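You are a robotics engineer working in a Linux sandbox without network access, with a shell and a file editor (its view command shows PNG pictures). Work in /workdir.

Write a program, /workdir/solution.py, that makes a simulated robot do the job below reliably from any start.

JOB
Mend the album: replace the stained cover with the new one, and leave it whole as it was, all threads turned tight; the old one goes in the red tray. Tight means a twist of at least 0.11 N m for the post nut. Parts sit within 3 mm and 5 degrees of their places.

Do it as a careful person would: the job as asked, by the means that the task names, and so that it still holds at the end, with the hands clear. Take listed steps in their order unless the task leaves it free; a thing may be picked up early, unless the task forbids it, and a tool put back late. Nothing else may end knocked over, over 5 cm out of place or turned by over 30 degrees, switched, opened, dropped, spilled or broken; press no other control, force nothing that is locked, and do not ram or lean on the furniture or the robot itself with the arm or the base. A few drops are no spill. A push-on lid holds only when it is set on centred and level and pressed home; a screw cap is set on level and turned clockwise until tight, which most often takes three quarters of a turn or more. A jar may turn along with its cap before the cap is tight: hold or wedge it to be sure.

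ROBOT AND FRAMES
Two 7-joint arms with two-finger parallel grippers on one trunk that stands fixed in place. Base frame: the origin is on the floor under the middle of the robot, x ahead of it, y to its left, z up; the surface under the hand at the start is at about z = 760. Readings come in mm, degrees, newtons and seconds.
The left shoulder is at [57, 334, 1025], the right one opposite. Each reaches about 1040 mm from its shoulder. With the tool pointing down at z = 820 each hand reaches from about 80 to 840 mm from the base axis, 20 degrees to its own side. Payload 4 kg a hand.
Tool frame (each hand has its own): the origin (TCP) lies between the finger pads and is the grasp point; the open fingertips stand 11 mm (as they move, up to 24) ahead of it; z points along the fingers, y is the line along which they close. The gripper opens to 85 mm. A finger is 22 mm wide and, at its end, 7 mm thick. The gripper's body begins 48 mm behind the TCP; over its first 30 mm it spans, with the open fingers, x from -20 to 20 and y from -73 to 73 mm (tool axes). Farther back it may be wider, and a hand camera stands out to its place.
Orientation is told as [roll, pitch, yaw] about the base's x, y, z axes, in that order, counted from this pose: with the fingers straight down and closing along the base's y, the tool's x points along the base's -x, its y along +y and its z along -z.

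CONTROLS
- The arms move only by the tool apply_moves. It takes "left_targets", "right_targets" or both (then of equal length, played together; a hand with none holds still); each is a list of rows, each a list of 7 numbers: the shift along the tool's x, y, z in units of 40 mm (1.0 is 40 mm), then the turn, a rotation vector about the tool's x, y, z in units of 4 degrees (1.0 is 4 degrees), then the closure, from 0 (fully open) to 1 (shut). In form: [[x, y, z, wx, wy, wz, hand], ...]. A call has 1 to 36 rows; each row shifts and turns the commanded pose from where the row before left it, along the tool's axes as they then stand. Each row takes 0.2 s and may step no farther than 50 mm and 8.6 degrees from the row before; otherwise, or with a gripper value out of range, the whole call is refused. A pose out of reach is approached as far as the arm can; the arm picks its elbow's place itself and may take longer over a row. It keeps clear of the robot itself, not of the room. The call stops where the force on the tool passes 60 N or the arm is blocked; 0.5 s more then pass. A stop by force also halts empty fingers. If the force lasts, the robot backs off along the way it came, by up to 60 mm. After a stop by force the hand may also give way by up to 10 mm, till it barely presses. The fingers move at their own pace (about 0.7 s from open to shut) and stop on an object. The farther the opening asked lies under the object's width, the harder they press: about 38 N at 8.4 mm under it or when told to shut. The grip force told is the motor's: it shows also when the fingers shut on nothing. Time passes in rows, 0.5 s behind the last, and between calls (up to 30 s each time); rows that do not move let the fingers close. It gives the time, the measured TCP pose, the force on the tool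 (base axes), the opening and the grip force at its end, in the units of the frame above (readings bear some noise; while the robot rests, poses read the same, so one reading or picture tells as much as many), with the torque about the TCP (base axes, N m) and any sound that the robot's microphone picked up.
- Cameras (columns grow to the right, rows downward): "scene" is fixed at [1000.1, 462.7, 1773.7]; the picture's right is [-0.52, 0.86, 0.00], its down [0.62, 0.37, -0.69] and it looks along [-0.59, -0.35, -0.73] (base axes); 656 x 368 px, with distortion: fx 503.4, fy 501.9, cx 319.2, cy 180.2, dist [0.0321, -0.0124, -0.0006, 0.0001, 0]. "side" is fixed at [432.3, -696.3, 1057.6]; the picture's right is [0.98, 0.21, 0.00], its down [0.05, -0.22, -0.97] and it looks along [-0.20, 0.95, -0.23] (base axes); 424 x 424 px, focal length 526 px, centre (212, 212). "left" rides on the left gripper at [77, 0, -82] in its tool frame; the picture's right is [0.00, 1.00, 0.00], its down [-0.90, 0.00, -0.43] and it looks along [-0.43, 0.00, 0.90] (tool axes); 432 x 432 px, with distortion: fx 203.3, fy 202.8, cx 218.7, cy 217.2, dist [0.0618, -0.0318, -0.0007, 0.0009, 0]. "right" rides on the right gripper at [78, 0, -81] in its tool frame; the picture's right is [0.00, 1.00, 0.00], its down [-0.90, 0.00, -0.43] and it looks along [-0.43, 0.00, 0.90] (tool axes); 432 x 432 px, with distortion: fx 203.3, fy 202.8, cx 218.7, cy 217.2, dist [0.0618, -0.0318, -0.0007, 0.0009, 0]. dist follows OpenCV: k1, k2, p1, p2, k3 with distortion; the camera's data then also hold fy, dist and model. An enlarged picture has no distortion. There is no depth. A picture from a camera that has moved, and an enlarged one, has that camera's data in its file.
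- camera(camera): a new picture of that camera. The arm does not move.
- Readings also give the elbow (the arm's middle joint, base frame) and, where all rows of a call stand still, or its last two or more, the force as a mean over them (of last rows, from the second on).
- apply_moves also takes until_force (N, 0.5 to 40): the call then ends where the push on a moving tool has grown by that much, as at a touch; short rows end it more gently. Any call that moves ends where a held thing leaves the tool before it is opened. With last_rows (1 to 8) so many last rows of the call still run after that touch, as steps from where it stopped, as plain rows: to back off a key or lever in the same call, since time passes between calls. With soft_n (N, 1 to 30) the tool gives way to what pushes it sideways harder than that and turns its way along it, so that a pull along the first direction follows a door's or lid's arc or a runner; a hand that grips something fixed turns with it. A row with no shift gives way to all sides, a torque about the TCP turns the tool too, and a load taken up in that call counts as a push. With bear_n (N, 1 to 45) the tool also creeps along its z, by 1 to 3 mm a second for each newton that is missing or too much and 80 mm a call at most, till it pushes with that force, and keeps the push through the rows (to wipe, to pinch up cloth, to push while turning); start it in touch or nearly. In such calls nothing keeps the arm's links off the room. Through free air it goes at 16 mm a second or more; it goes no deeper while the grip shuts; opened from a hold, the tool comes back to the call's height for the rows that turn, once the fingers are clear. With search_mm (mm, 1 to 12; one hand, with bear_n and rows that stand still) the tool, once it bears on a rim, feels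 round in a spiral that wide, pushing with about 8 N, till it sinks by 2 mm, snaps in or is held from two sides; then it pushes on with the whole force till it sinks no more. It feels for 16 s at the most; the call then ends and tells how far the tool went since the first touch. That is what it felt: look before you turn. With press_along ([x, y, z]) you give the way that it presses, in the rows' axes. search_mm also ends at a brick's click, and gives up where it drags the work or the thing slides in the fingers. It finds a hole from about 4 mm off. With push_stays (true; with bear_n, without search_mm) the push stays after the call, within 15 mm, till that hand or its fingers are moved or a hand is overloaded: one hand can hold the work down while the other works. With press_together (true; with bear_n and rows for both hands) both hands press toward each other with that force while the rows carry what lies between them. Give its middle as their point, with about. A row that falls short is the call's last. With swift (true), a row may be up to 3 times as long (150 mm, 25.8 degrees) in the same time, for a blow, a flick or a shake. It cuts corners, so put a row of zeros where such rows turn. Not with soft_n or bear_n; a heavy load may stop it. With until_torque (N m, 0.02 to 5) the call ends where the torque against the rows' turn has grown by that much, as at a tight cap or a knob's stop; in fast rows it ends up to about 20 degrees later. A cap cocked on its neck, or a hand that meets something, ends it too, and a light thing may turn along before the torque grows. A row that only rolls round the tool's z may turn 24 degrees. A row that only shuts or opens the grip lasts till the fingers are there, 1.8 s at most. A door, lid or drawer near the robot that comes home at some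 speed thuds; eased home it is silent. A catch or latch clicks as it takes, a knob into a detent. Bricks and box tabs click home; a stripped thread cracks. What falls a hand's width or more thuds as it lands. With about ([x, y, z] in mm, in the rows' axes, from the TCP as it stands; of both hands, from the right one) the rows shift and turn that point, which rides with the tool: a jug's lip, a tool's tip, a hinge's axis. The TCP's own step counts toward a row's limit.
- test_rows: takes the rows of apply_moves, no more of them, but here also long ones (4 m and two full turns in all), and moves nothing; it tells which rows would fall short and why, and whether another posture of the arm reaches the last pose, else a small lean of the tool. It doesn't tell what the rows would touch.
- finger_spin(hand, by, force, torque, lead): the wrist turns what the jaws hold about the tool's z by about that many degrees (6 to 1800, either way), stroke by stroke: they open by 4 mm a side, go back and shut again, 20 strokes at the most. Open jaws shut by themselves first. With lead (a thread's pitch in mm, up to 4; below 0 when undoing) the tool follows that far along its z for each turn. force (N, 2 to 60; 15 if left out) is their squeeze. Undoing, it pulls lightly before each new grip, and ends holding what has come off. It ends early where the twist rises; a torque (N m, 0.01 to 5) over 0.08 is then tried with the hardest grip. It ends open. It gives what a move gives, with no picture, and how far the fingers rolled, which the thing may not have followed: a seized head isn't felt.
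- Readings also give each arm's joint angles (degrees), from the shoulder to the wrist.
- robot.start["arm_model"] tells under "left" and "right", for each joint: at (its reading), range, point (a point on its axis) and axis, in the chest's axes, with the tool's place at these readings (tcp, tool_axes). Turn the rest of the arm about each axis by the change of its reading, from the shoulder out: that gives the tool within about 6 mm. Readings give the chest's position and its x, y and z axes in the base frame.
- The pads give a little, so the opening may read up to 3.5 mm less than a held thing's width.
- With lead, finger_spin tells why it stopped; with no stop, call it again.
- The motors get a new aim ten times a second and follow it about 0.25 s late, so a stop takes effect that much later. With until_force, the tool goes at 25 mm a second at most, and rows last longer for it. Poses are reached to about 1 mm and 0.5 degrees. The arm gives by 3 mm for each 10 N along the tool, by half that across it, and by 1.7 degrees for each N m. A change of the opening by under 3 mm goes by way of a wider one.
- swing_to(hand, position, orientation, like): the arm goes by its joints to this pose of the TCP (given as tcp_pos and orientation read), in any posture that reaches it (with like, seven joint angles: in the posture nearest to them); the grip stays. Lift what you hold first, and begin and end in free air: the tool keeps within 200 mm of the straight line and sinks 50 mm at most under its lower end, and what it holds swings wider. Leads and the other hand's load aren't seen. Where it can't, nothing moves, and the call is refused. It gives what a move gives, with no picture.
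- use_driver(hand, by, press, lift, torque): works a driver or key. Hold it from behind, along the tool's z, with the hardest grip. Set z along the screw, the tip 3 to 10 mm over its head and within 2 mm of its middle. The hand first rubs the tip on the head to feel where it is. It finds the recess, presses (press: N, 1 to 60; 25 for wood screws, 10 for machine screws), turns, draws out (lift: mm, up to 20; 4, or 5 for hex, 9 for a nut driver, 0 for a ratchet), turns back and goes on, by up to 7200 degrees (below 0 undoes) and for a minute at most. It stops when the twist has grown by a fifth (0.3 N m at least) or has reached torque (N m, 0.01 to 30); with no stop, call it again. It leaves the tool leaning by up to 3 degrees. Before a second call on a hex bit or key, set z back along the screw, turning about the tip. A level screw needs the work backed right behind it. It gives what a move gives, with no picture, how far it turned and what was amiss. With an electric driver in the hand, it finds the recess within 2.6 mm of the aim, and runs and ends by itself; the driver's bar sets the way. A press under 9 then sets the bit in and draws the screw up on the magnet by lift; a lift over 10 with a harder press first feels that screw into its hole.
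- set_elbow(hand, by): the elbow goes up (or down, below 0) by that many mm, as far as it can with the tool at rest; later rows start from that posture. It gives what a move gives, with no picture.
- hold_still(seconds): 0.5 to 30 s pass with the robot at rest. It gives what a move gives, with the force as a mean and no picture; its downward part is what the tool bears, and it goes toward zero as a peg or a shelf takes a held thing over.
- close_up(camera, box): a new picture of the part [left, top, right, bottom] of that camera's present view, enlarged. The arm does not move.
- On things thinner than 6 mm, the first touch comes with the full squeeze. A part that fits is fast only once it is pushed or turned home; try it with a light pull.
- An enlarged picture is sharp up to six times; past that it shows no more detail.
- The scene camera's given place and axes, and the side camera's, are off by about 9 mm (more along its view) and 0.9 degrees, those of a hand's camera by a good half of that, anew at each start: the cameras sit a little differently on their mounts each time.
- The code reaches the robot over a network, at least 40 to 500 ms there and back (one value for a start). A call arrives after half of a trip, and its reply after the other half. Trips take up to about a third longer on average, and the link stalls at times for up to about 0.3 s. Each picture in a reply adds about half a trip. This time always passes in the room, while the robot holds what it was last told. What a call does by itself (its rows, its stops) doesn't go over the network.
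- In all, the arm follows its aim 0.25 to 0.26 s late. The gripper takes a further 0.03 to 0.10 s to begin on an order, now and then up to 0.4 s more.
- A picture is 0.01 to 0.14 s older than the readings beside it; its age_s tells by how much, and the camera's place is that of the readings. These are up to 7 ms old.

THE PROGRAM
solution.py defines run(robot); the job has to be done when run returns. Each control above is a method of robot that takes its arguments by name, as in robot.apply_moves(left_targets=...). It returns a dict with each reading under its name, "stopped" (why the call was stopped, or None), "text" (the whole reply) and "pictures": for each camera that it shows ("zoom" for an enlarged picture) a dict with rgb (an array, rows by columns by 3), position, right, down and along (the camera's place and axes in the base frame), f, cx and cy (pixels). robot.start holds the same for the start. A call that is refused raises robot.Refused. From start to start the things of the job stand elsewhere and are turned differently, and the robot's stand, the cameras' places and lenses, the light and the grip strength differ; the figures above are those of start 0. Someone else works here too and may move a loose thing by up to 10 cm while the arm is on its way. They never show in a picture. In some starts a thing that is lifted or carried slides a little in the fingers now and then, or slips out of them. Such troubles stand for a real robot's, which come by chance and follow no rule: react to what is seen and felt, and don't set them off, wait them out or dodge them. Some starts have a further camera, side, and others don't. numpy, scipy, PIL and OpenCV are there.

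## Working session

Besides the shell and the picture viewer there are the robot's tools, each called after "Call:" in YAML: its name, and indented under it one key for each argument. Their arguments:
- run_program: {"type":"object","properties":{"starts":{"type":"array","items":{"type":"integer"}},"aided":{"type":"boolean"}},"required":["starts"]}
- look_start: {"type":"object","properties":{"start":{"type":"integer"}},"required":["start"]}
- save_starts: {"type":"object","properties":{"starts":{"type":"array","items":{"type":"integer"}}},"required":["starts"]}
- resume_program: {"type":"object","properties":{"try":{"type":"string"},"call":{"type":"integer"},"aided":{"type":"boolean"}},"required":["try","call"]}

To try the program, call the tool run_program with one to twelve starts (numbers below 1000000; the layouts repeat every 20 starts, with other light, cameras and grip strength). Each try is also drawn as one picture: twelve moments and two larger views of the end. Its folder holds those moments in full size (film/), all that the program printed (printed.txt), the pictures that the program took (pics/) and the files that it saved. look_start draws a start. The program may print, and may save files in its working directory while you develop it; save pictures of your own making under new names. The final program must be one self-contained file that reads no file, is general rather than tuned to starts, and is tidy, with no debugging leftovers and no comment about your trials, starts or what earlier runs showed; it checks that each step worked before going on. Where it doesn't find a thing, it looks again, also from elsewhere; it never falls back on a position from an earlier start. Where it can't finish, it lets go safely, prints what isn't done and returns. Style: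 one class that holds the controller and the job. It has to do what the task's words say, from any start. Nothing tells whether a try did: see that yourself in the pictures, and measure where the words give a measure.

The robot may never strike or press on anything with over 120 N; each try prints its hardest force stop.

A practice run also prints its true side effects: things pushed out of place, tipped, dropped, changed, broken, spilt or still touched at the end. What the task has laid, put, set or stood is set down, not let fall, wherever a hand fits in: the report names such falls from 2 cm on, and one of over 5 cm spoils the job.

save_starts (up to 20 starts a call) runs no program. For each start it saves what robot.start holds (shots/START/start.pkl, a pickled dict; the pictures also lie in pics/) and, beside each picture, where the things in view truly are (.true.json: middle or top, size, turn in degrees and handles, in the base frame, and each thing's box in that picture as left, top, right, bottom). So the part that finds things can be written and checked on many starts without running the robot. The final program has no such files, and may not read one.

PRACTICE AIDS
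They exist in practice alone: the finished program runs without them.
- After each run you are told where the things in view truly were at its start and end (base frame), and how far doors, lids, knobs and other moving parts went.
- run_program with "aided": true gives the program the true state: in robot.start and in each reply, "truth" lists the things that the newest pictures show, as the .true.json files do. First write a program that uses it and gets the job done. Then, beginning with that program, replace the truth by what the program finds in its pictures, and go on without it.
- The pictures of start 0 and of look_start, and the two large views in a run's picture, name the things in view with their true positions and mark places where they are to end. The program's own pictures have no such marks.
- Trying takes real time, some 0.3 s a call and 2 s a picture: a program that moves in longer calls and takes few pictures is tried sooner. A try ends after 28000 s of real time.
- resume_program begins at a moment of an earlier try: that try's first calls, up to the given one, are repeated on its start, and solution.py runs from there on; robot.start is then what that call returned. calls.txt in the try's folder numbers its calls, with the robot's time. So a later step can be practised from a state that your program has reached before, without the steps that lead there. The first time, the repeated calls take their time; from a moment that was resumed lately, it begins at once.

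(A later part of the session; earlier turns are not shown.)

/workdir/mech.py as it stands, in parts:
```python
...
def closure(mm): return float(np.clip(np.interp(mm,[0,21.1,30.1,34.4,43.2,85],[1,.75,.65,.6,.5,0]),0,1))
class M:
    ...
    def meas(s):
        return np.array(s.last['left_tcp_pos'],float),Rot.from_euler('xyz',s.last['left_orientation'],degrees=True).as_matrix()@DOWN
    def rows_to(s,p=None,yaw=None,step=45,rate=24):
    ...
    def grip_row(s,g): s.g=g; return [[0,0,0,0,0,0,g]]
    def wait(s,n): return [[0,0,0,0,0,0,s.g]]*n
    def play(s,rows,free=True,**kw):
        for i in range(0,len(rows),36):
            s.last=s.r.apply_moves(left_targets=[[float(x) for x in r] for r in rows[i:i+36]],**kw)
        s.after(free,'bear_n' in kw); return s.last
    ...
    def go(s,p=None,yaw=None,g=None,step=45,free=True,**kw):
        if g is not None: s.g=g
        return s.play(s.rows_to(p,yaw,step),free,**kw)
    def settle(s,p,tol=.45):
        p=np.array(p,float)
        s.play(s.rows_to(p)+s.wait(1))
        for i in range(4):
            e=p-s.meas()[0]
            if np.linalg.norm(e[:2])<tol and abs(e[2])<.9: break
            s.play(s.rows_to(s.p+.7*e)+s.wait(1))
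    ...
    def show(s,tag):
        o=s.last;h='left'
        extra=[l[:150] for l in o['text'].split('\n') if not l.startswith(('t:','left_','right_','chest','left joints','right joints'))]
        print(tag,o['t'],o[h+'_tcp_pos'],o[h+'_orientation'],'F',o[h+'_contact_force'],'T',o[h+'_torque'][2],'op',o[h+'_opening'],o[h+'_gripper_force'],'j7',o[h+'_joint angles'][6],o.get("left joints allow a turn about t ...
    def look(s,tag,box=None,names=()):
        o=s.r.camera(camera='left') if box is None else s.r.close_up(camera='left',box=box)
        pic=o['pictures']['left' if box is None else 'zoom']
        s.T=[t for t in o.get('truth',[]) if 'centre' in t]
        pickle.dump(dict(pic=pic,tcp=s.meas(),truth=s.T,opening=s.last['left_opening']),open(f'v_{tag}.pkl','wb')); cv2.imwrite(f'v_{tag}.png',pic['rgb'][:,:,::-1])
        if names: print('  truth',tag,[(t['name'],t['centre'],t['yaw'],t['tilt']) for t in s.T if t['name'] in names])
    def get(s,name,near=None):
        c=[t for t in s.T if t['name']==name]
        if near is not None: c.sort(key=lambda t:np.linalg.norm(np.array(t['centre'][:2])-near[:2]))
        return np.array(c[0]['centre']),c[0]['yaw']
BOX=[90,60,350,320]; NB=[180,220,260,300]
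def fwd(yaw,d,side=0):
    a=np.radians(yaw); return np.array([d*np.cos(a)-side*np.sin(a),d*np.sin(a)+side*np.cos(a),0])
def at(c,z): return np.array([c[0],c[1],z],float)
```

View /workdir/t.png

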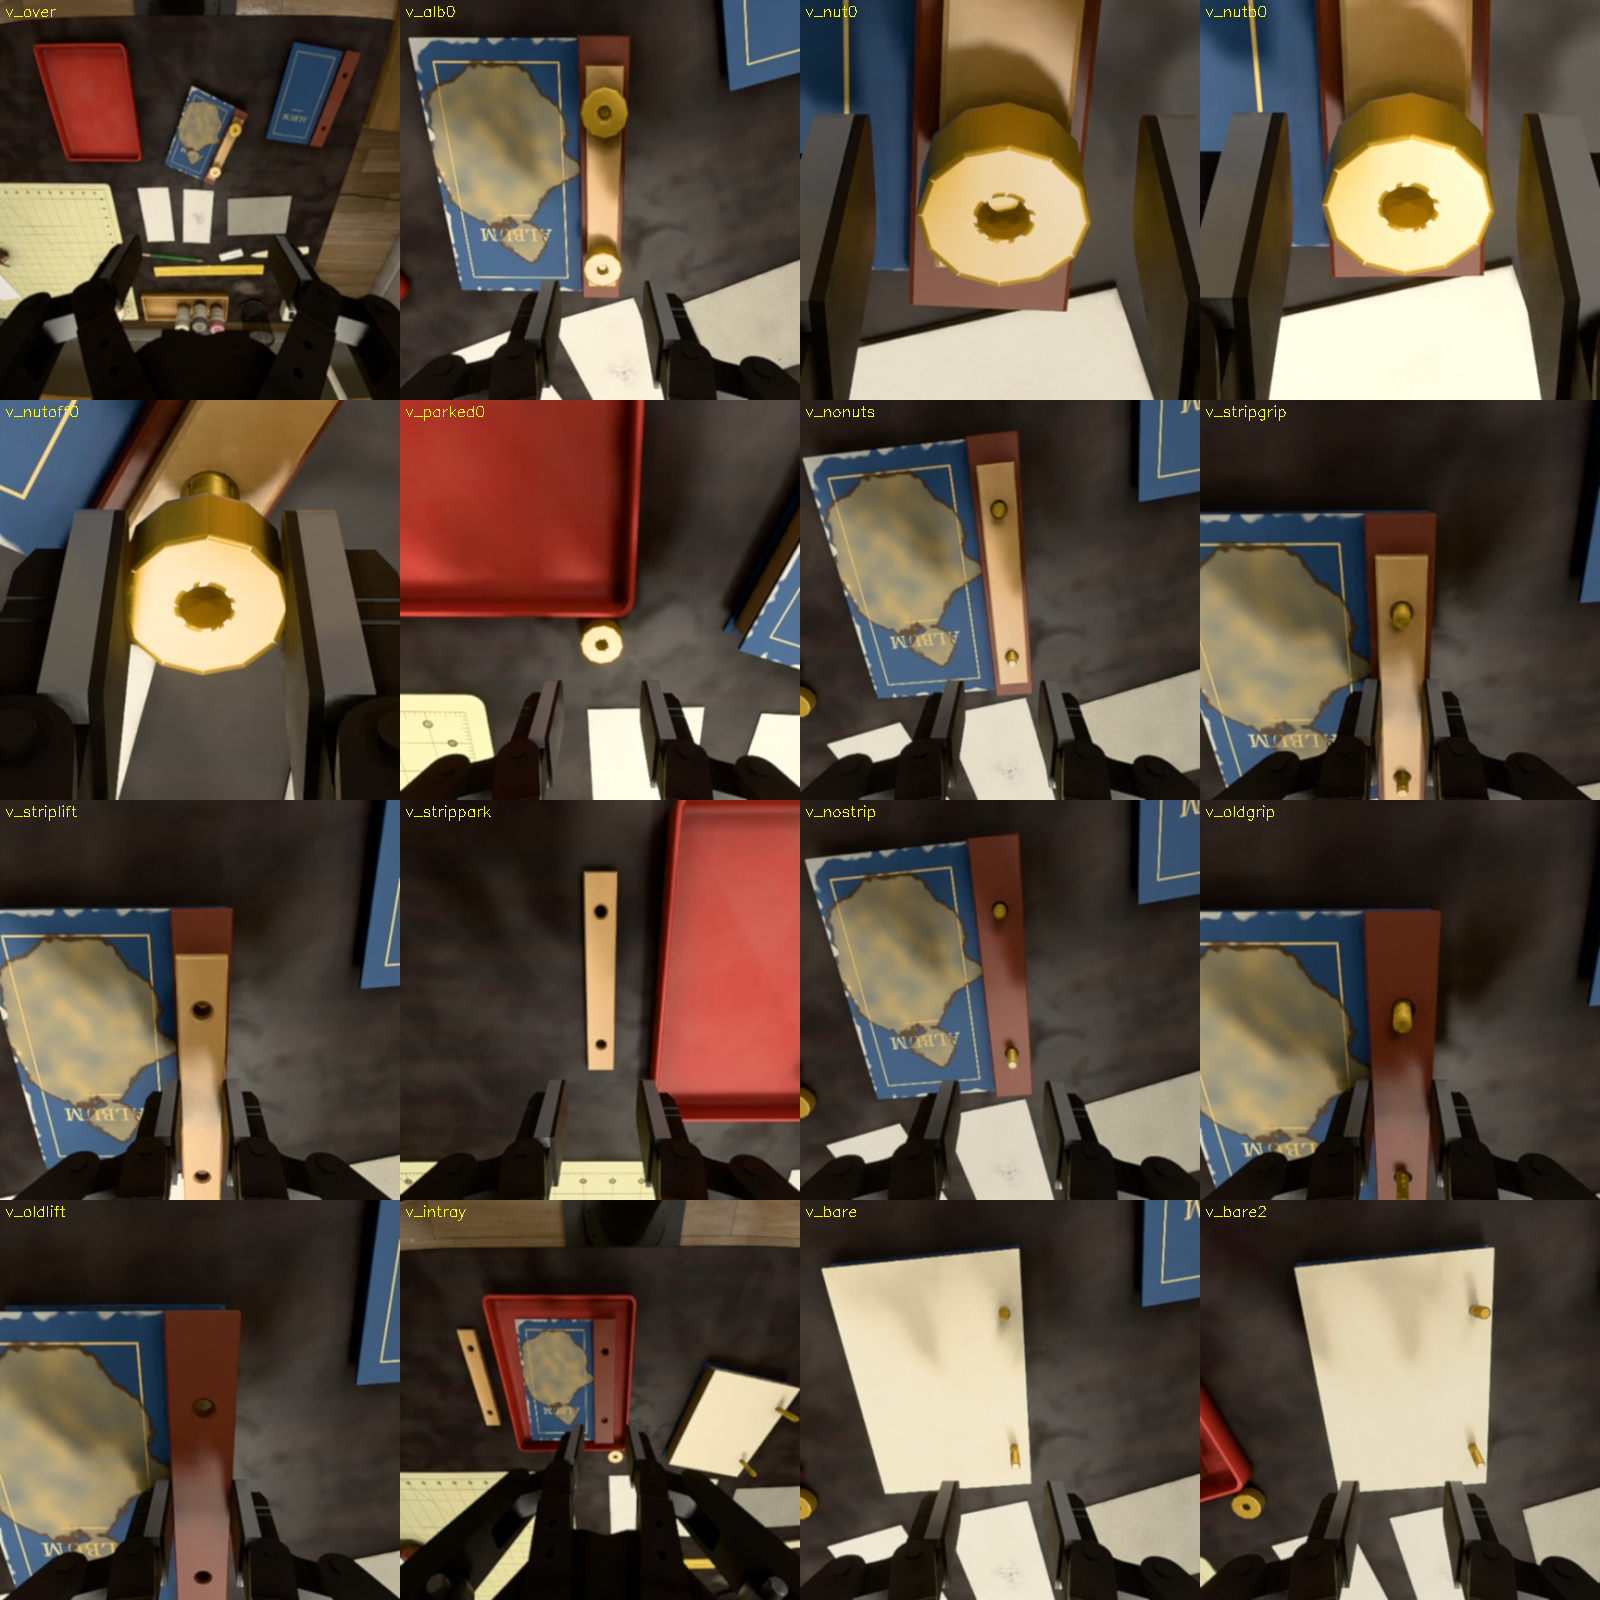

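View /workdir/start0/pics/000_scene.png

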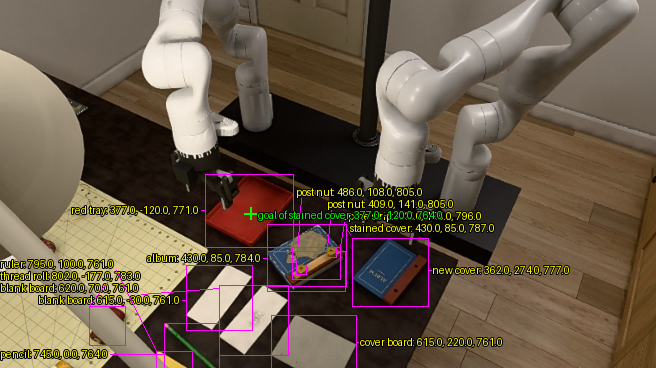

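```bash
cd /workdir && cat > exp.py <<'EOF'

def run(robot):
    m=M(robot); m.show('start')
    m.go([420,100,1000],0); m.look('o1',names=('album','new cover','spine strip','post nut'))
    A,ya=m.get('album'); N,yn=m.get('new cover')
    G=N+fwd(yn+90,0,43)
    m.go(at(G,850),yn+90,g=closure(36)); m.settle(at(G,800.5))
    m.play(m.grip_row(1.)+m.wait(1),False); m.go(at(G,860),step=15)
    P=A+fwd(ya+90,0,43)
    for k,(d,s) in enumerate([(35,-60),(0,-50),(45,0)]):
        m.go(at(P,870)+fwd(ya+90,d,s),ya+90,step=25); m.play(m.wait(1)); m.look(f'hold{k}',[60,20,380,340],('album','new cover'))
    m.go(at(P,845),step=25); m.settle(at(P,841)); m.look('cov_above',BOX,('album','new cover'))
    m.go(at(P,805),step=2,until_force=2.5); m.show('down'); m.look('cov_down',BOX,('album','new cover'))
    m.play(m.grip_row(closure(36))+m.rows_to(at(P,860))); m.look('cov_on',BOX,('album','new cover'))
    m.go([400,-150,950],0); m.look('o2',names=('spine strip','post nut'))
    S,ys=m.get('spine strip'); ys=(ys+90+90)%180-90
    m.go(at(S,830),ys,g=closure(30)); m.look('strip_above',BOX); m.settle(at(S,785)); m.look('strip_pre',BOX); m.play(m.grip_row(closure(12))+m.wait(1),False); m.show('strip')
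    m.go(at(S,850),step=15); m.go(at(P,850)+fwd(ya+90,40,-30),ya+90,step=25);  m.look('strip_hold',BOX,('album','new cover','spine strip'))
    A,ya=m.get('album'); P=A+fwd(ya+90,0,43)
    m.settle(at(P,837)); m.look('strip_over',BOX,('spine strip',))
    m.go(at(P,812),step=2,until_force=2.5); m.show('down'); m.look('strip_down',BOX,('album','spine strip'))
    m.play(m.grip_row(closure(30))+m.rows_to(at(P,860))); m.look('strip_on',BOX,('album','new cover','spine strip'))
    m.go([500,-60,900],0); m.look('o3',names=('post nut',))
    U,yu=m.get('post nut',np.array([491,-60]))
    m.go(at(U,830)+fwd(0,60),g=closure(32)); m.look('nut_top',[180,40,260,120])
    m.go(at(U,830)); m.settle(at(U,786)); m.look('nut_pre',NB); m.play(m.grip_row(.82)+m.wait(1),False); m.show('nut'); m.look('nut_grip',NB)
    m.go(at(U,850),step=15)
    Q=P+fwd(ya+90,-42)
    m.go(at(Q,850)+fwd(0,77),step=25); m.play(m.wait(1)); m.look('post_top',[180,40,260,120],('album','post nut'))
    m.go(at(Q,850),step=25); m.settle(at(Q,838)); m.look('nut_over',NB,('album','post nut'));m.show('over')
EOF
cat mech.py exp.py > solution.py
```

```text
(no output)
```

Call:
resume_program:
  try: "007_start0"
  call: 124
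  aided: true

```text
start 0: the program ran to its end; ended at 332 s after 69 calls; force stops 1, the hardest at 65 N; side effects: album cover is still touched; album nut is still touched; picture: runs/009_start0/film.png
truly, at the start (base frame, mm): album middle [430.0, 85.0, 784.0], turned -113.0 degrees; new cover middle [362.0, 274.0, 777.0], turned -99.0 degrees; spine strip middle [447.0, 125.0, 796.0], turned -113.0 degrees; post nut middle [409.0, 141.0, 805.0], turned -113.0 degrees; post nut middle [486.0, 108.0, 805.0], turned -113.0 degrees; stained cover middle [430.0, 85.0, 787.0], turned -113.0 degrees; red tray top [377.0, -120.0, 764.0], turned -90.0 degrees; blank board middle [615.0, -30.0, 761.0], turned 2.0 degrees; red tray middle [377.0, -120.0, 771.0], turned -90.0 degrees; blank board middle [620.0, 70.0, 761.0], turned -3.0 degrees; pencil middle [745.0, 0.0, 764.0], turned 82.0 degrees; cover board middle [615.0, 220.0, 761.0], turned -87.0 degrees; thread roll middle [802.0, -177.0, 783.0], turned -78.0 degrees; eraser middle [730.0, 160.0, 766.0], turned -70.0 degrees; bone folder middle [725.0, 288.0, 763.0], turned -82.0 degrees; ruler middle [795.0, 100.0, 761.0], turned -88.0 degrees
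truly, at the end (base frame, mm): album middle [427.0, 125.0, 784.0], turned -99.0 degrees; new cover middle [417.0, 156.0, 814.0], turned -133.0 degrees; spine strip middle [434.0, 168.0, 796.0], turned -99.0 degrees; post nut middle [393.0, 175.0, 805.0], turned -93.0 degrees; post nut middle [401.0, 155.0, 821.0], turned 0.0 degrees; stained cover middle [427.0, 125.0, 787.0], turned -99.0 degrees; red tray top [377.0, -120.0, 764.0], turned -90.0 degrees; cover rest middle [362.0, 274.0, 766.0], turned -9.0 degrees; cover board middle [615.0, 220.0, 761.0], turned -87.0 degrees; blank board middle [620.0, 70.0, 761.0], turned -3.0 degrees; red tray middle [377.0, -120.0, 771.0], turned -90.0 degrees; blank board middle [615.0, -30.0, 761.0], turned 2.0 degrees; eraser middle [730.0, 160.0, 766.0], turned -70.0 degrees; bone folder middle [725.0, 288.0, 763.0], turned -82.0 degrees; pencil middle [745.0, 0.0, 764.0], turned 82.0 degrees; ruler middle [795.0, 100.0, 761.0], turned -88.0 degrees
 cover', [476.0, 66.0, 847.0], -107.0, 0)]
  truth cov_above [('album', [433.0, 78.0, 784.0], -107.0, 0), ('new cover', [433.0, 78.0, 818.0], -107.0, 0)]
down 284.8 [445.5, 118.9, 840.6] [0.0, 0.1, -16.9] F [0.1, -0.8, 0.0] T -0.01 op 25.0 37.8 j7 121.0 [70.0, -360.0] ["stopped in row 3 (left hand): the force on the tool changed by as much as was asked; the commanded pose now lies on the row's line, as far along as th"]
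  truth cov_down [('album', [433.0, 78.0, 784.0], -107.0, 0), ('new cover', [433.0, 79.0, 817.0], -107.0, 0)]
  truth cov_on [('album', [433.0, 78.0, 784.0], -107.0, 0), ('new cover', [433.0, 78.0, 808.0], -107.0, 11)]
  truth o2 [('spine strip', [445.0, 120.0, 796.0], -107.0, 0), ('post nut', [405.0, 132.0, 805.0], -107.0, 0), ('post nut', [492.0, -54.0, 766.0], 0.0, 0)]
strip 301.5 [447.5, 116.6, 797.3] [0.5, -1.3, -18.0] F [-1.8, -1.3, 9.7] T 0.01 op 82.1 4.1 j7 117.5 [70.0, -360.0] ['stops so far: 1, the hardest at 65 N']
  truth strip_hold [('album', [428.0, 103.0, 784.0], -107.0, 0), ('new cover', [425.0, 108.0, 809.0], -113.0, 12), ('spine strip', [441.0, 144.0, 796.0], -107.0, 0)]
  truth strip_over [('spine strip', [433.0, 165.0, 796.0], -101.0, 0)]
down 310.6 [441.1, 143.7, 834.8] [0.3, 0.4, -17.8] F [-0.8, -0.2, 0.4] T 0.01 op 12.5 0.2 j7 123.7 [60.0, -360.0] ['stops so far: 1, the hardest at 65 N', "stopped in row 3 (left hand): the force on the tool changed by as much as was asked; the commanded pose now lies on the row's line, as far along as th"]
  truth strip_down [('album', [425.0, 122.0, 784.0], -101.0, 0), ('spine strip', [433.0, 165.0, 796.0], -101.0, 0)]
  truth strip_on [('album', [427.0, 125.0, 784.0], -99.0, 0), ('new cover', [417.0, 158.0, 815.0], -132.0, 8), ('spine strip', [434.0, 168.0, 796.0], -99.0, 0)]
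  truth o3 [('post nut', [393.0, 175.0, 805.0], -93.0, 0), ('post nut', [492.0, -54.0, 766.0], 0.0, 0)]
nut 320.8 [491.9, -54.2, 785.9] [0.0, -0.2, 0.0] F [-0.3, -0.1, 0.2] T 0.0 op 20.7 22.2 j7 105.0 [80.0, -350.0] ['stops so far: 1, the hardest at 65 N']
  truth post_top [('album', [427.0, 125.0, 784.0], -99.0, 0), ('post nut', [393.0, 175.0, 805.0], -93.0, 0), ('post nut', [476.0, 156.0, 831.0], 0.0, 1)]
  truth nut_over [('album', [427.0, 125.0, 784.0], -99.0, 0), ('post nut', [393.0, 175.0, 805.0], -93.0, 0), ('post nut', [401.0, 155.0, 821.0], 0.0, 0)]
over 332.0 [401.2, 155.6, 839.7] [0.1, -0.6, -0.1] F [1.1, -0.8, 18.0] T 0.02 op 20.7 22.0 j7 104.6 [90.0, -360.0] ['stops so far: 1, the hardest at 65 N']
```

```bash
cd /workdir && head -c 1500 runs/009_start0/printed.txt; echo; head -8 runs/009_start0/calls.txt; echo ...; head -70 runs/007_start0/calls.txt | tr '\n' ';'; echo; cat runs/007_start0/printed.txt | cut -c1-260 | head -70; tail -45 runs/007_start0/solution.py
```

```text
start 265.1 [464.4, 84.7, 883.6] [0.1, 0.3, -16.4] F [-0.3, 0.0, 0.0] T -0.01 op 36.2 0.0 j7 123.6  ['1.69 times; it has an f, cx and cy of its own']
  truth o1 [('album', [433.0, 78.0, 784.0], -107.0, 0), ('new cover', [362.0, 274.0, 777.0], -99.0, 0), ('spine strip', [445.0, 120.0, 796.0], -107.0, 0), ('post nut', [405.0, 132.0, 805.0], -107.0, 0), ('post nut', [492.0, -54.0, 766.0], 0.0, 0)]
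  truth hold0 [('album', [433.0, 78.0, 784.0], -107.0, 0), ('new cover', [448.0, 11.0, 846.0], -107.0, 0)]
  truth hold1 [('album', [433.0, 78.0, 784.0], -107.0, 0), ('new cover', [418.0, 31.0, 846.0], -107.0, 0)]
  truth hold2 [('album', [433.0, 78.0, 784.0], -107.0, 0), ('new cover', [476.0, 66.0, 847.0], -107.0, 0)]
  truth cov_above [('album', [433.0, 78.0, 784.0], -107.0, 0), ('new cover', [433.0, 78.0, 818.0], -107.0, 0)]
down 284.8 [445.5, 118.9, 840.6] [0.0, 0.1, -16.9] F [0.1, -0.8, 0.0] T -0.01 op 25.0 37.8 j7 121.0 [70.0, -360.0] ["stopped in row 3 (left hand): the force on the tool changed by as much as was asked; the commanded pose now lies on the row's line, as far along as th"]
  truth cov_down [('album', [433.0, 78.0, 784.0], -107.0, 0), ('new cover', [433.0, 79.0, 817.0], -107.0, 0)]
  truth cov_on [('album', [433.0, 78.0, 784.0], -107.0, 0), ('new cover', [433.0, 78.0, 808.0], -107.0, 11)]
  truth o2 [('spine strip', [445.0, 120.0, 796.0], -107.0, 0), ('post nut', [405.0, 132.0, 805.0], -107.0, 0), ('post nut', [492.0, -54.0, 766.0], 0.0, 0)]
strip 301.5 [447.5, 116.6
1 2.8 s apply_moves
2 5.3 s apply_moves
3 5.4 s camera
4 7.5 s apply_moves
5 9.1 s apply_moves
6 9.1 s close_up
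7 12.2 s apply_moves
8 12.9 s apply_moves
...
1 2.8 s apply_moves;2 5.3 s apply_moves;3 5.4 s camera;4 8.2 s apply_moves;5 9.0 s apply_moves;6 9.0 s close_up;7 12.1 s apply_moves;8 12.8 s apply_moves;9 12.9 s close_up;10 15.9 s apply_moves;11 16.7 s apply_moves;12 16.8 s close_up;13 19.8 s apply_moves;14 20.6 s apply_moves;15 20.6 s close_up;16 23.8 s apply_moves;17 25.1 s apply_moves;18 25.9 s apply_moves;19 25.9 s close_up;20 26.8 s apply_moves;21 27.7 s apply_moves;22 27.8 s close_up;23 33.5 s apply_moves;24 38.9 s apply_moves;25 44.2 s apply_moves;26 46.0 s apply_moves;27 47.7 s apply_moves;28 49.5 s apply_moves;29 49.6 s close_up;30 50.4 s apply_moves;31 55.9 s apply_moves;32 61.2 s apply_moves;33 66.6 s apply_moves;34 71.1 s apply_moves;35 75.8 s apply_moves;36 80.3 s apply_moves;37 85.0 s apply_moves;38 90.3 s apply_moves;39 95.7 s apply_moves;40 101.0 s apply_moves;41 106.5 s apply_moves;42 106.5 s close_up;43 113.5 s apply_moves;44 115.3 s apply_moves;45 115.4 s close_up;46 116.2 s apply_moves;47 118.1 s apply_moves;48 119.1 s apply_moves;49 125.2 s apply_moves;50 126.9 s apply_moves;51 132.8 s apply_moves;52 132.9 s close_up;53 134.5 s apply_moves;54 135.3 s apply_moves;55 135.4 s close_up;56 136.4 s apply_moves;57 137.3 s apply_moves;58 138.3 s apply_moves;59 138.4 s close_up;60 143.2 s apply_moves;61 147.8 s apply_moves;62 152.1 s apply_moves;63 156.7 s apply_moves;64 161.1 s apply_moves;65 165.6 s apply_moves;66 170.0 s apply_moves;67 174.6 s apply_moves;68 179.0 s apply_moves;69 183.5 s apply_moves;70 187.9 s apply_moves;
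cal 9.0 [382.3, 272.2, 899.4] [0.0, -0.1, 0.0] F [0.2, -0.5, -0.4] T 0.0 op 85.1 0.1 j7 135.0 [90.0, -360.0] 
cal 12.8 [362.2, 293.1, 869.8] [0.0, 0.1, 90.0] F [-0.1, -0.1, -0.5] T 0.04 op 85.1 0.1 j7 63.3 [180.0, -350.0] 
cal 16.7 [342.1, 272.9, 899.7] [0.2, 0.2, 179.9] F [-0.2, 0.0, 0.8] T -0.02 op 85.1 0.1 j7 -16.3 [280.0, -170.0] 
cal 20.6 [362.0, 294.3, 959.8] [-0.2, 0.1, 90.0] F [0.5, -0.7, 0.2] T -0.02 op 85.1 0.0 j7 78.8 [100.0, -260.0] 
  truth alb0 [('album', [430.0, 85.0, 784.0], -113.0, 0), ('post nut', [409.0, 141.0, 805.0], -113.0, 0), ('post nut', [486.0, 108.0, 805.0], -113.0, 0)]
at nut 27.7 [486.1, 108.0, 824.6] [0.0, 0.0, -20.2] F [-0.2, 0.3, 0.2] T 0.02 op 35.5 0.2 j7 138.0 [50.0, -360.0] 
 turn 33.5 [486.0, 108.5, 826.0] [0.2, 0.0, -109.8] F [0.7, 0.8, -0.3] T -0.02 op 22.1 22.6 j7 -54.9 [320.0, -130.0] 
 turn 44.2 [485.6, 108.8, 827.4] [0.0, -0.1, -109.9] F [-0.3, -1.0, 0.5] T 0.03 op 21.3 20.0 j7 -52.2 [320.0, -130.0] 
  pull 46.0 [485.9, 108.9, 828.2] [0.2, 0.1, -109.9] F [-0.4, -0.6, -3.0] T 0.02 op 21.3 19.7 j7 -52.3 [320.0, -130.0] 
  pull 47.7 [485.9, 109.1, 830.4] [0.1, 0.1, -109.9] F [-0.1, 0.3, -3.1] T -0.03 op 20.7 19.8 j7 -52.4 [320.0, -130.0] 
  pull 49.5 [485.9, 109.2, 832.4] [0.2, 0.1, -109.9] F [-0.8, 0.6, -3.4] T 0.02 op 20.7 20.3 j7 -52.6 [320.0, -130.0] 
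  truth pull [('album', [432.0, 85.0, 787.0], -112.0, 2), ('post nut', [408.0, 140.0, 809.0], -112.0, 2), ('post nut', [486.0, 109.0, 812.0], 69.0, 2)]
 turn 61.2 [485.9, 109.3, 827.9] [0.1, -0.3, -110.0] F [-0.7, -0.6, -0.1] T 0.01 op 22.0 22.0 j7 -54.4 [320.0, -130.0] 
 turn 71.1 [485.4, 107.9, 829.3] [0.0, -0.2, -109.9] F [0.4, 0.6, -2.3] T 0.0 op 21.1 19.6 j7 -51.1 [320.0, -130.0] 
 turn 80.3 [485.3, 107.5, 830.3] [0.0, -0.3, -109.7] F [0.5, -0.5, -0.7] T 0.0 op 22.1 22.6 j7 -51.4 [320.0, -130.0] 
 turn 90.3 [486.3, 108.2, 831.3] [0.0, -0.1, -110.1] F [-0.8, -0.5, 0.8] T -0.01 op 20.9 21.9 j7 -51.9 [320.0, -130.0] 
 turn 101.0 [485.7, 108.6, 832.3] [0.1, -0.4, -110.1] F [-0.3, -0.8, 0.4] T 0.02 op 22.1 22.6 j7 -54.4 [320.0, -130.0] 
  truth nutb0 [('album', [432.0, 81.0, 784.0], -109.0, 0), ('post nut', [406.0, 135.0, 805.0], -109.0, 0), ('post nut', [486.0, 108.0, 811.0], -22.0, 0)]
 last 113.5 [486.1, 106.7, 835.3] [-0.2, -0.1, 10.3] F [0.2, -0.5, 3.5] T 0.02 op 21.3 22.5 j7 -162.2 [360.0, -10.0] 
  pull 115.3 [486.1, 108.1, 839.9] [0.0, 0.0, 10.1] F [0.3, 0.0, -0.8] T -0.02 op 21.3 22.2 j7 -162.2 [360.0, -10.0] 
  truth nutoff0 [('album', [432.0, 80.0, 784.0], -108.0, 0), ('post nut', [405.0, 134.0, 805.0], -108.0, 0), ('post nut', [486.0, 108.0, 819.0], 8.0, 0)]
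down 125.2 [491.0, -59.9, 787.3] [0.5, 0.0, -2.7] F [-1.1, 0.6, 0.1] T 0.02 op 21.3 22.3 j7 -175.3 [350.0, 0.0] ["stopped in row 26 (left hand): the force on the tool changed by as much as was asked; the commanded pose now lies on the row's line, as far along 
  truth parked0 [('post nut', [405.0, 134.0, 805.0], -108.0, 0), ('post nut', [491.0, -60.0, 766.0], -4.0, 0)]
  truth alb1 [('album', [432.0, 80.0, 784.0], -108.0, 0), ('post nut', [405.0, 134.0, 805.0], -108.0, 0), ('post nut', [491.0, -60.0, 766.0], -4.0, 0)]
at nut 138.3 [405.3, 133.9, 825.8] [-0.1, 0.2, -20.1] F [0.4, 0.9, 0.4] T 0.01 op 35.4 0.1 j7 112.0 [70.0, -360.0] 
 turn 143.2 [406.6, 134.0, 826.1] [0.2, -0.3, -109.9] F [0.7, -0.4, 0.5] T 0.03 op 22.1 22.5 j7 -45.9 [340.0, -140.0] 
 turn 152.1 [405.5, 133.4, 826.5] [0.2, -0.3, -110.1] F [0.2, 0.7, -1.4] T 0.01 op 20.8 19.5 j7 -46.1 [340.0, -140.0] 
 turn 161.1 [405.7, 133.4, 828.0] [0.2, -0.3, -109.9] F [-0.3, 0.2, -0.9] T -0.01 op 22.2 22.4 j7 -46.4 [340.0, -140.0] 
 turn 170.0 [405.3, 133.3, 829.1] [0.0, -0.2, -109.6] F [-0.6, 0.5, -1.5] T -0.02 op 20.9 21.8 j7 -48.3 [340.0, -140.0] 
 turn 179.0 [405.8, 133.6, 830.4] [0.2, -0.2, -109.7] F [0.4, 0.0, -2.2] T -0.04 op 22.1 22.7 j7 -45.4 [340.0, -140.0] 
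 turn 187.9 [404.7, 133.4, 831.0] [0.2, -0.3, -110.0] F [-0.5, 0.6, -2.2] T -0.04 op 20.9 19.8 j7 -44.2 [340.0, -140.0] 
 turn 196.8 [405.7, 133.5, 832.0] [0.1, -0.3, -109.8] F [0.1, 0.2, -1.0] T 0.01 op 22.2 22.1 j7 -47.3 [340.0, -140.0] 
  truth nutb1 [('album', [436.0, 82.0, 784.0], -103.0, 0), ('post nut', [406.0, 133.0, 811.0], -21.0, 0), ('post nut', [491.0, -60.0, 766.0], -4.0, 0)]
 last 208.4 [405.0, 133.5, 833.4] [-0.2, 0.0, 9.9] F [0.1, 0.3, -0.4] T 0.03 op 20.9 22.2 j7 -154.5 [360.0, -20.0] 
  pull 210.2 [404.6, 134.2, 840.2] [-0.2, 0.0, 9.9] F [0.3, 0.4, -0.7] T 0.02 op 20.9 22.5 j7 -154.9 [360.0, -20.0] 
  truth nutoff1 [('album', [437.0, 82.0, 784.0], -103.0, 0), ('post nut', [405.0, 134.0, 819.0], 9.0, 0), ('post nut', [491.0, -60.0, 766.0], -4.0, 0)]
down 220.9 [472.2, -53.3, 816.6] [-0.2, 0.2, -0.2] F [0.9, -0.2, -0.2] T 0.0 op 20.9 22.2 j7 -175.3 [350.0, 0.0] 
  truth parked1 [('post nut', [434.0, -79.0, 770.0], -106.0, 180), ('post nut', [491.0, -60.0, 766.0], -4.0, 0)]
  truth nonuts [('album', [437.0, 82.0, 784.0], -103.0, 0), ('spine strip', [446.0, 124.0, 796.0], -103.0, 0)]
strip 239.5 [445.3, 124.4, 817.9] [0.1, -0.3, -13.3] F [0.1, -0.1, -0.4] T -0.03 op 18.0 21.8 j7 113.3 [70.0, -360.0] 
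lift 242.0 [445.7, 123.7, 838.5] [0.1, -0.3, -13.3] F [0.5, 0.7, -0.5] T -0.02 op 18.0 22.6 j7 114.9 [70.0, -360.0] 
  truth striplift [('album', [437.0, 82.0, 784.0], -103.0, 0), ('spine strip', [447.0, 124.0, 816.0], -103.0, 0)]
down 247.5 [376.1, -230.4, 784.9] [-0.2, -0.3, -0.3] F [0.1, -0.6, 0.4] T -0.01 op 18.0 22.0 j7 92.9 [80.0, -310.0] ["stopped in row 7 (left hand): the force on the tool changed by as much as was asked; the commanded pose now lies on the row's line, as far alo
  truth strippark [('spine strip', [377.0, -230.0, 763.0], -90.0, 0)]
  truth nostrip [('album', [437.0, 82.0, 784.0], -103.0, 0), ('stained cover', [437.0, 82.0, 787.0], -103.0, 0)]
cover 255.6 [446.6, 124.1, 810.9] [0.1, 0.1, -13.2] F [-0.5, 0.4, -0.4] T 0.03 op 25.2 38.0 j7 113.8 [70.0, -360.0] 
lift 258.7 [447.2, 124.0, 841.7] [0.1, 0.2, -13.2] F [-0.3, -0.6, -0.7] T -0.01 op 25.2 38.0 j7 115.9 [70.0, -360.0] 
  truth oldlift [('album', [437.0, 82.0, 784.0], -103.0, 0), ('stained cover', [437.0, 83.0, 818.0], -103.0, 0)]
down 263.1 [377.1, -76.8, 802.0] [-0.1, -0.2, -0.2] F [-0.3, -0.3, 0.9] T -0.01 op 25.2 37.9 j7 86.2 [100.0, -350.0] ["stopped in row 2 (left hand): the force on the tool changed by as much as was asked; the commanded pose now lies on the row's line, as far al
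  truth intray [('stained cover', [378.0, -119.0, 777.0], -90.0, 6), ('red tray', [377.0, -120.0, 771.0], -90.0, 0)]
  truth bare [('album', [437.0, 82.0, 784.0], -103.0, 0)]
  truth bare2 [('album', [437.0, 82.0, 784.0], -103.0, 0)]
def at(c,z): return np.array([c[0],c[1],z],float)
def run(robot):
    m=M(robot); m.T=[t for t in robot.start['truth'] if 'centre' in t]
    p=np.array(robot.start['right_tcp_pos']); d=(np.array([400,-400,1080])-p)/8/40
    robot.apply_moves(right_targets=[[-d[0],d[1],-d[2],0,0,0,0]]*8)
    A,ya=m.get('album'); N,yn=m.get('new cover'); Tr,_=m.get('red tray')
    m.go([A[0]+30,A[1],1080],0); m.look('over'); 
    for k,(yaw,z) in enumerate([(0,900),(90,870),(180,900),(90,960)]):
        m.go(at(N,z)+fwd(yaw,20),yaw); m.play(m.wait(1)); m.look(f'cal{k}',[60,20,380,340]); m.show('cal')
    m.go(at(A,900),0)
    parks=[np.array([Tr[0]+128,Tr[1]+60,0]),np.array([Tr[0]+128,Tr[1]+10,0])]
    for k,sg in enumerate((1,-1)):
        m.go(at(A,880)+fwd(ya+90,30,43),ya+90,g=closure(36)); m.play(m.wait(1)); m.look(f'alb{k}',BOX,['album','post nut'])
        A,ya=m.get('album'); n,_=m.get('post nut',A+fwd(ya+90,sg*42,43))
        m.go(at(n,850),-20); m.settle(at(n,825)); m.show('at nut'); m.look(f'nut{k}',NB)
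        for i in range(7):
            m.play(m.grip_row(.82)+m.rows_to(m.p+[0,0,.75],250),False); m.show(' turn')
            if k==0 and i==1:
                for j in range(3):
                    m.play(m.rows_to(m.p+[0,0,2.01])+m.wait(5),False); m.show('  pull')
                m.look('pull',BOX,['album','post nut'])
                m.play(m.rows_to(m.p-[0,0,6.03]),False)
            m.play(m.grip_row(closure(31))+m.rows_to(None,-20)+m.rows_to(at(n,825+.75*(i+1))))
        m.look(f'nutb{k}',NB,['album','post nut'])
        m.play(m.grip_row(.82)+m.rows_to(m.p+[0,0,1.5],370)+m.wait(3),False); m.show(' last')
        m.play(m.rows_to(m.p+[0,0,6])+m.wait(5),False); m.show('  pull'); m.look(f'nutoff{k}',NB,['album','post nut'])
        m.go(at(m.p,840)); m.go(at(parks[k],830),360); m.go(at(parks[k],792))
        m.go(at(parks[k],778),step=2,until_force=2.5); m.show('down')
        m.play(m.grip_row(closure(34))+m.rows_to(at(parks[k],860))); m.go(None,0); m.look(f'parked{k}',BOX,['post nut'])
    m.go(at(A,880)+fwd(ya+90,30,43),ya+90,g=closure(32)); m.play(m.wait(1)); m.look('nonuts',BOX,['album','spine strip'])
    S,ys=m.get('spine strip')
    m.go(at(S,840),ys+90); m.settle(at(S,818)); m.play(m.grip_row(closure(12))+m.wait(1),False); m.show('strip'); m.look('stripgrip',BOX)
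    m.play(m.rows_to(at(S,838),step=4)+m.wait(4),False); m.show('lift'); m.look('striplift',BOX,['album','spine strip'])
    P=np.array([Tr[0],Tr[1]-110,0])
    m.go(at(P,838),0); m.go(at(P,792)); m.go(at(P,778),step=2,until_force=2.5); m.show('down')
    m.play(m.grip_row(closure(30))+m.rows_to(at(P,870)+[30,0,0])); m.look('strippark',BOX,['spine strip'])
    m.go(at(A,880)+fwd(ya+90,30,43),ya+90,g=closure(36)); m.play(m.wait(1)); m.look('nostrip',BOX,['album','stained cover'])
    C,yc=m.get('stained cover'); G=C+fwd(yc+90,0,43)
    m.go(at(G,840),yc+90); m.settle(at(G,810.5)); m.play(m.grip_row(1.)+m.wait(1),False); m.show('cover'); m.look('oldgrip',BOX)
    m.play(m.rows_to(at(G,842),step=4)+m.wait(4),False); m.show('lift'); m.look('oldlift',BOX,['album','stained cover'])
    G=Tr+[0,43,0]
    m.go(at(G,842),0); m.look('oldtray',None);m.go(at(G,800)); m.go(at(G,785),step=2,until_force=2.5); m.show('down')
    m.play(m.grip_row(closure(30))+m.rows_to(at(G,900))); m.look('intray',None,['stained cover','red tray'])
    m.go(at(A,880)+fwd(ya+90,30,43),ya+90,g=closure(36)); m.play(m.wait(1)); m.look('bare',BOX,['album'])
    m.go(at(A,880)+fwd(ya+90,30,3),ya+90); m.play(m.wait(1)); m.look('bare2',BOX,['album'])
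```

View /workdir/runs/009_start0/film.png

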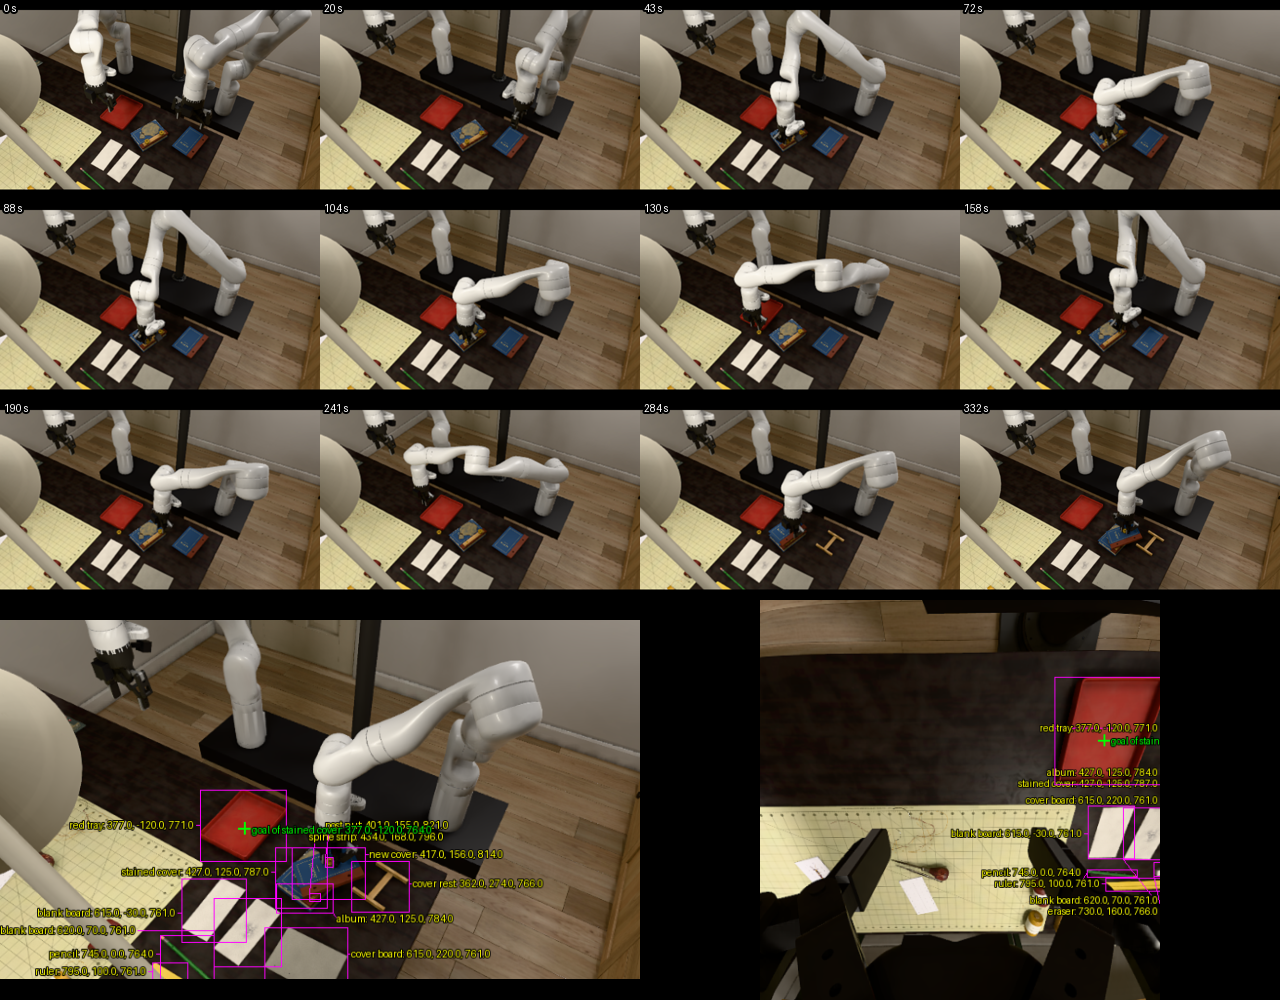

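```bash
cd /workdir
cat > exp.py <<'EOF'

def run(robot):
    m=M(robot); m.T=[t for t in robot.start['truth'] if 'centre' in t]
    p=np.array(robot.start['right_tcp_pos']); d=(np.array([400,-400,1080])-p)/8/40
    robot.apply_moves(right_targets=[[-d[0],d[1],-d[2],0,0,0,0]]*8)
    A,ya=m.get('album')
    m.go(at(A,880)+fwd(ya+90,30,43),ya+90,g=closure(32)); m.play(m.wait(1)); m.look('alb',BOX,['album','post nut'])
    n,_=m.get('post nut',A+fwd(ya+90,-42,43))
    m.go(at(n,850),-20); m.settle(at(n,825))
    def st(tag):
        o=m.last; print(tag,o['t'],o['left_tcp_pos'],round(m.yaw),'F',o['left_contact_force'],'T',o['left_torque'][2],'op',o['left_opening'],o['left_gripper_force'],(o['stopped'] or '')[:70],[l[:200] for l in o['text'].split('\n') if 'sound' in l or 'heard' in l or 'sank' in l or 'search' in l or 'spin' in l] or '')
    def tr():
        m.look('x',NB); print('   ',[(t['name'],t['centre'],t['yaw'],t['tilt']) for t in m.T if t['name'] in('album','post nut')])
    for i in range(8):
        m.play(m.grip_row(.82)+m.rows_to(m.p+[0,0,.8],268),False)
        if i<7: m.play(m.grip_row(closure(30))+m.rows_to(None,-20)); m.settle(at(n,825+.8*(i+1)),.7)
    st('undone'); m.play(m.rows_to(m.p+[0,0,7])+m.wait(4),False); st('pull'); tr()
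    c=m.meas()[0].copy(); c[:2]=n[:2]
    for k,off in enumerate([(0,0),(1,0),(0,1.5),(-2,0),(0,-3)]):
        m.settle(at(c,839)+[*off,0],.3)
        m.play(m.wait(10),False,bear_n=4); st(f'bear{off}'); tr()
        if k==4:
            m.play(m.wait(5),False,bear_n=6,search_mm=4); m.show('search'); tr()
        else: m.play(m.rows_to(m.p+[0,0,8]))
    for i in range(9):
        m.play(m.grip_row(.82)+m.rows_to(None,-20),False,bear_n=4,until_torque=.08); st(f'on{i}')
        if m.last['stopped']: break
        if i==0:
            m.play(m.rows_to(m.p+[0,0,2.5])+m.wait(4),False); st(' pull'); m.play(m.rows_to(m.p-[0,0,2.5]),False); tr()
        z=m.meas()[0][2]; m.play(m.grip_row(closure(30))+m.rows_to(None,268)); m.settle(at(m.p,z),.7)
    tr()
    if m.yaw<120:
        z=m.meas()[0][2]; m.play(m.grip_row(closure(30))+m.rows_to(None,m.yaw+144)); m.settle(at(m.p,z),.7)
    m.play(m.grip_row(1.)+m.wait(5),False); st('grip')
    for i in range(14):
        m.play(m.rows_to(None,m.yaw-8,rate=4)+m.wait(6),False,bear_n=15); st(f't{i}')
        if i%3==2: tr()
    m.play(m.grip_row(closure(34))+m.rows_to(at(m.p,880))); tr()
EOF
cat mech.py exp.py > solution.py
```

```text
(no output)
```

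Call:
run_program:
  starts: [1]
  aided: true

```text
start 1: the program ran to its end; ended at 206 s after 106 calls; force stops 0; side effects: none; picture: runs/010_start1/film.png
truly, at the start (base frame, mm): album middle [528.0, 35.0, 784.0], turned -85.0 degrees; new cover middle [447.0, 220.0, 777.0], turned -82.0 degrees; spine strip middle [524.0, 78.0, 796.0], turned -85.0 degrees; post nut middle [482.0, 74.0, 805.0], turned -85.0 degrees; post nut middle [565.0, 82.0, 805.0], turned -85.0 degrees; stained cover middle [528.0, 35.0, 787.0], turned -85.0 degrees; red tray top [477.0, -170.0, 764.0], turned -90.0 degrees; red tray middle [477.0, -170.0, 771.0], turned -90.0 degrees; cover rest middle [447.0, 220.0, 766.0], turned 8.0 degrees; cover board middle [715.0, 170.0, 761.0], turned -87.0 degrees; blank board middle [715.0, -80.0, 761.0], turned 2.0 degrees
truly, at the end (base frame, mm): album middle [551.0, 29.0, 784.0], turned -90.0 degrees; new cover middle [447.0, 220.0, 777.0], turned -82.0 degrees; spine strip middle [551.0, 72.0, 796.0], turned -90.0 degrees; post nut middle [483.0, 64.0, 802.0], turned 167.0 degrees; post nut middle [593.0, 72.0, 805.0], turned -90.0 degrees; stained cover middle [551.0, 29.0, 787.0], turned -90.0 degrees; red tray top [477.0, -170.0, 764.0], turned -90.0 degrees; cover rest middle [447.0, 220.0, 766.0], turned 8.0 degrees; red tray middle [477.0, -170.0, 771.0], turned -90.0 degrees; blank board middle [720.0, 20.0, 761.0], turned -3.0 degrees; cover board middle [715.0, 170.0, 761.0], turned -87.0 degrees; blank board middle [715.0, -80.0, 761.0], turned 2.0 degrees; eraser middle [830.0, 110.0, 766.0], turned -70.0 degrees; pencil middle [845.0, -50.0, 764.0], turned 82.0 degrees; bone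 folder middle [825.0, 238.0, 763.0], turned -82.0 degrees; ruler middle [895.0, 50.0, 761.0], turned -88.0 degrees
] T 0.0 op 20.7 33.8 j7 -77.6 [340.0, -110.0] ['the left tool went since the first touch: [0.8, -6.4, -9.0]', 'stopped in row 5 (left hand): it sank and bears again, or is held from two sides; the commanded pose is now the measured one']
    [('album', [528.0, 40.0, 784.0], -81.0, 0), ('post nut', [483.0, 64.0, 805.0], 52.0, 2), ('post nut', [563.0, 89.0, 805.0], -81.0, 0)]
on0 166.4 [483.4, 64.5, 825.8] 143 F [0.4, -0.3, 0.3] T 0.02 op 20.7 33.2 stopped in row 8 (left hand): the torque grew by the amount asked; the 
    [('album', [547.0, 33.0, 784.0], -89.0, 0), ('post nut', [483.0, 65.0, 806.0], -74.0, 2), ('post nut', [589.0, 76.0, 805.0], -89.0, 0)]
grip 168.5 [483.5, 64.4, 825.8] 143 F [0.3, 0.8, -0.3] T 0.03 op 20.7 42.1  
t0 170.9 [483.1, 65.5, 825.6] 135 F [-6.0, 3.4, 15.7] T 0.15 op 20.7 42.4  
t1 173.3 [484.6, 65.7, 825.6] 127 F [-1.8, 4.1, 12.8] T 0.16 op 20.7 42.1  
t2 175.8 [484.7, 65.0, 825.5] 119 F [-2.6, 2.6, 14.3] T 0.0 op 20.7 42.4  
    [('album', [550.0, 30.0, 784.0], -90.0, 0), ('post nut', [484.0, 66.0, 805.0], -97.0, 1), ('post nut', [592.0, 73.0, 805.0], -90.0, 0)]
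t3 178.4 [484.7, 64.5, 825.5] 111 F [-2.5, 1.3, 15.1] T 0.06 op 20.7 41.8  
t4 180.8 [484.8, 64.1, 825.5] 103 F [-2.7, 3.1, 16.4] T 0.0 op 20.7 42.4  
t5 183.2 [484.7, 64.0, 825.4] 95 F [-2.9, 0.4, 13.8] T 0.02 op 20.7 42.4  
    [('album', [550.0, 30.0, 784.0], -90.0, 0), ('post nut', [485.0, 65.0, 805.0], -121.0, 1), ('post nut', [592.0, 73.0, 805.0], -90.0, 0)]
t6 185.9 [485.1, 63.9, 825.4] 87 F [-2.0, 2.4, 13.6] T 0.03 op 20.7 42.0  
t7 188.3 [485.1, 63.9, 825.4] 79 F [-0.2, 1.8, 15.0] T 0.0 op 20.7 42.4  
t8 190.7 [485.2, 63.9, 825.4] 70 F [-2.5, 2.4, 15.7] T -0.02 op 20.7 42.2  
    [('album', [550.0, 29.0, 784.0], -90.0, 0), ('post nut', [486.0, 65.0, 805.0], -145.0, 1), ('post nut', [592.0, 72.0, 805.0], -90.0, 0)]
t9 193.3 [485.1, 63.8, 825.3] 63 F [-1.3, 1.1, 15.0] T 0.03 op 20.7 42.2  
t10 195.8 [485.3, 63.8, 825.4] 55 F [-0.6, 1.6, 14.9] T 0.0 op 20.7 42.7  
t11 198.2 [485.2, 63.9, 825.3] 47 F [-1.6, 1.2, 12.8] T -0.01 op 20.7 42.7  
    [('album', [551.0, 29.0, 784.0], -90.0, 0), ('post nut', [486.0, 65.0, 805.0], -169.0, 1), ('post nut', [593.0, 72.0, 805.0], -90.0, 0)]
t12 200.8 [485.1, 63.8, 825.3] 39 F [-1.0, 0.6, 13.6] T 0.05 op 20.7 42.6  
t13 203.3 [485.1, 63.7, 825.2] 30 F [-0.8, 1.4, 14.3] T 0.0 op 20.7 42.3  
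    [('album', [551.0, 29.0, 784.0], -90.0, 0), ('post nut', [483.0, 64.0, 802.0], 167.0, 37), ('post nut', [593.0, 72.0, 805.0], -90.0, 0)]
```

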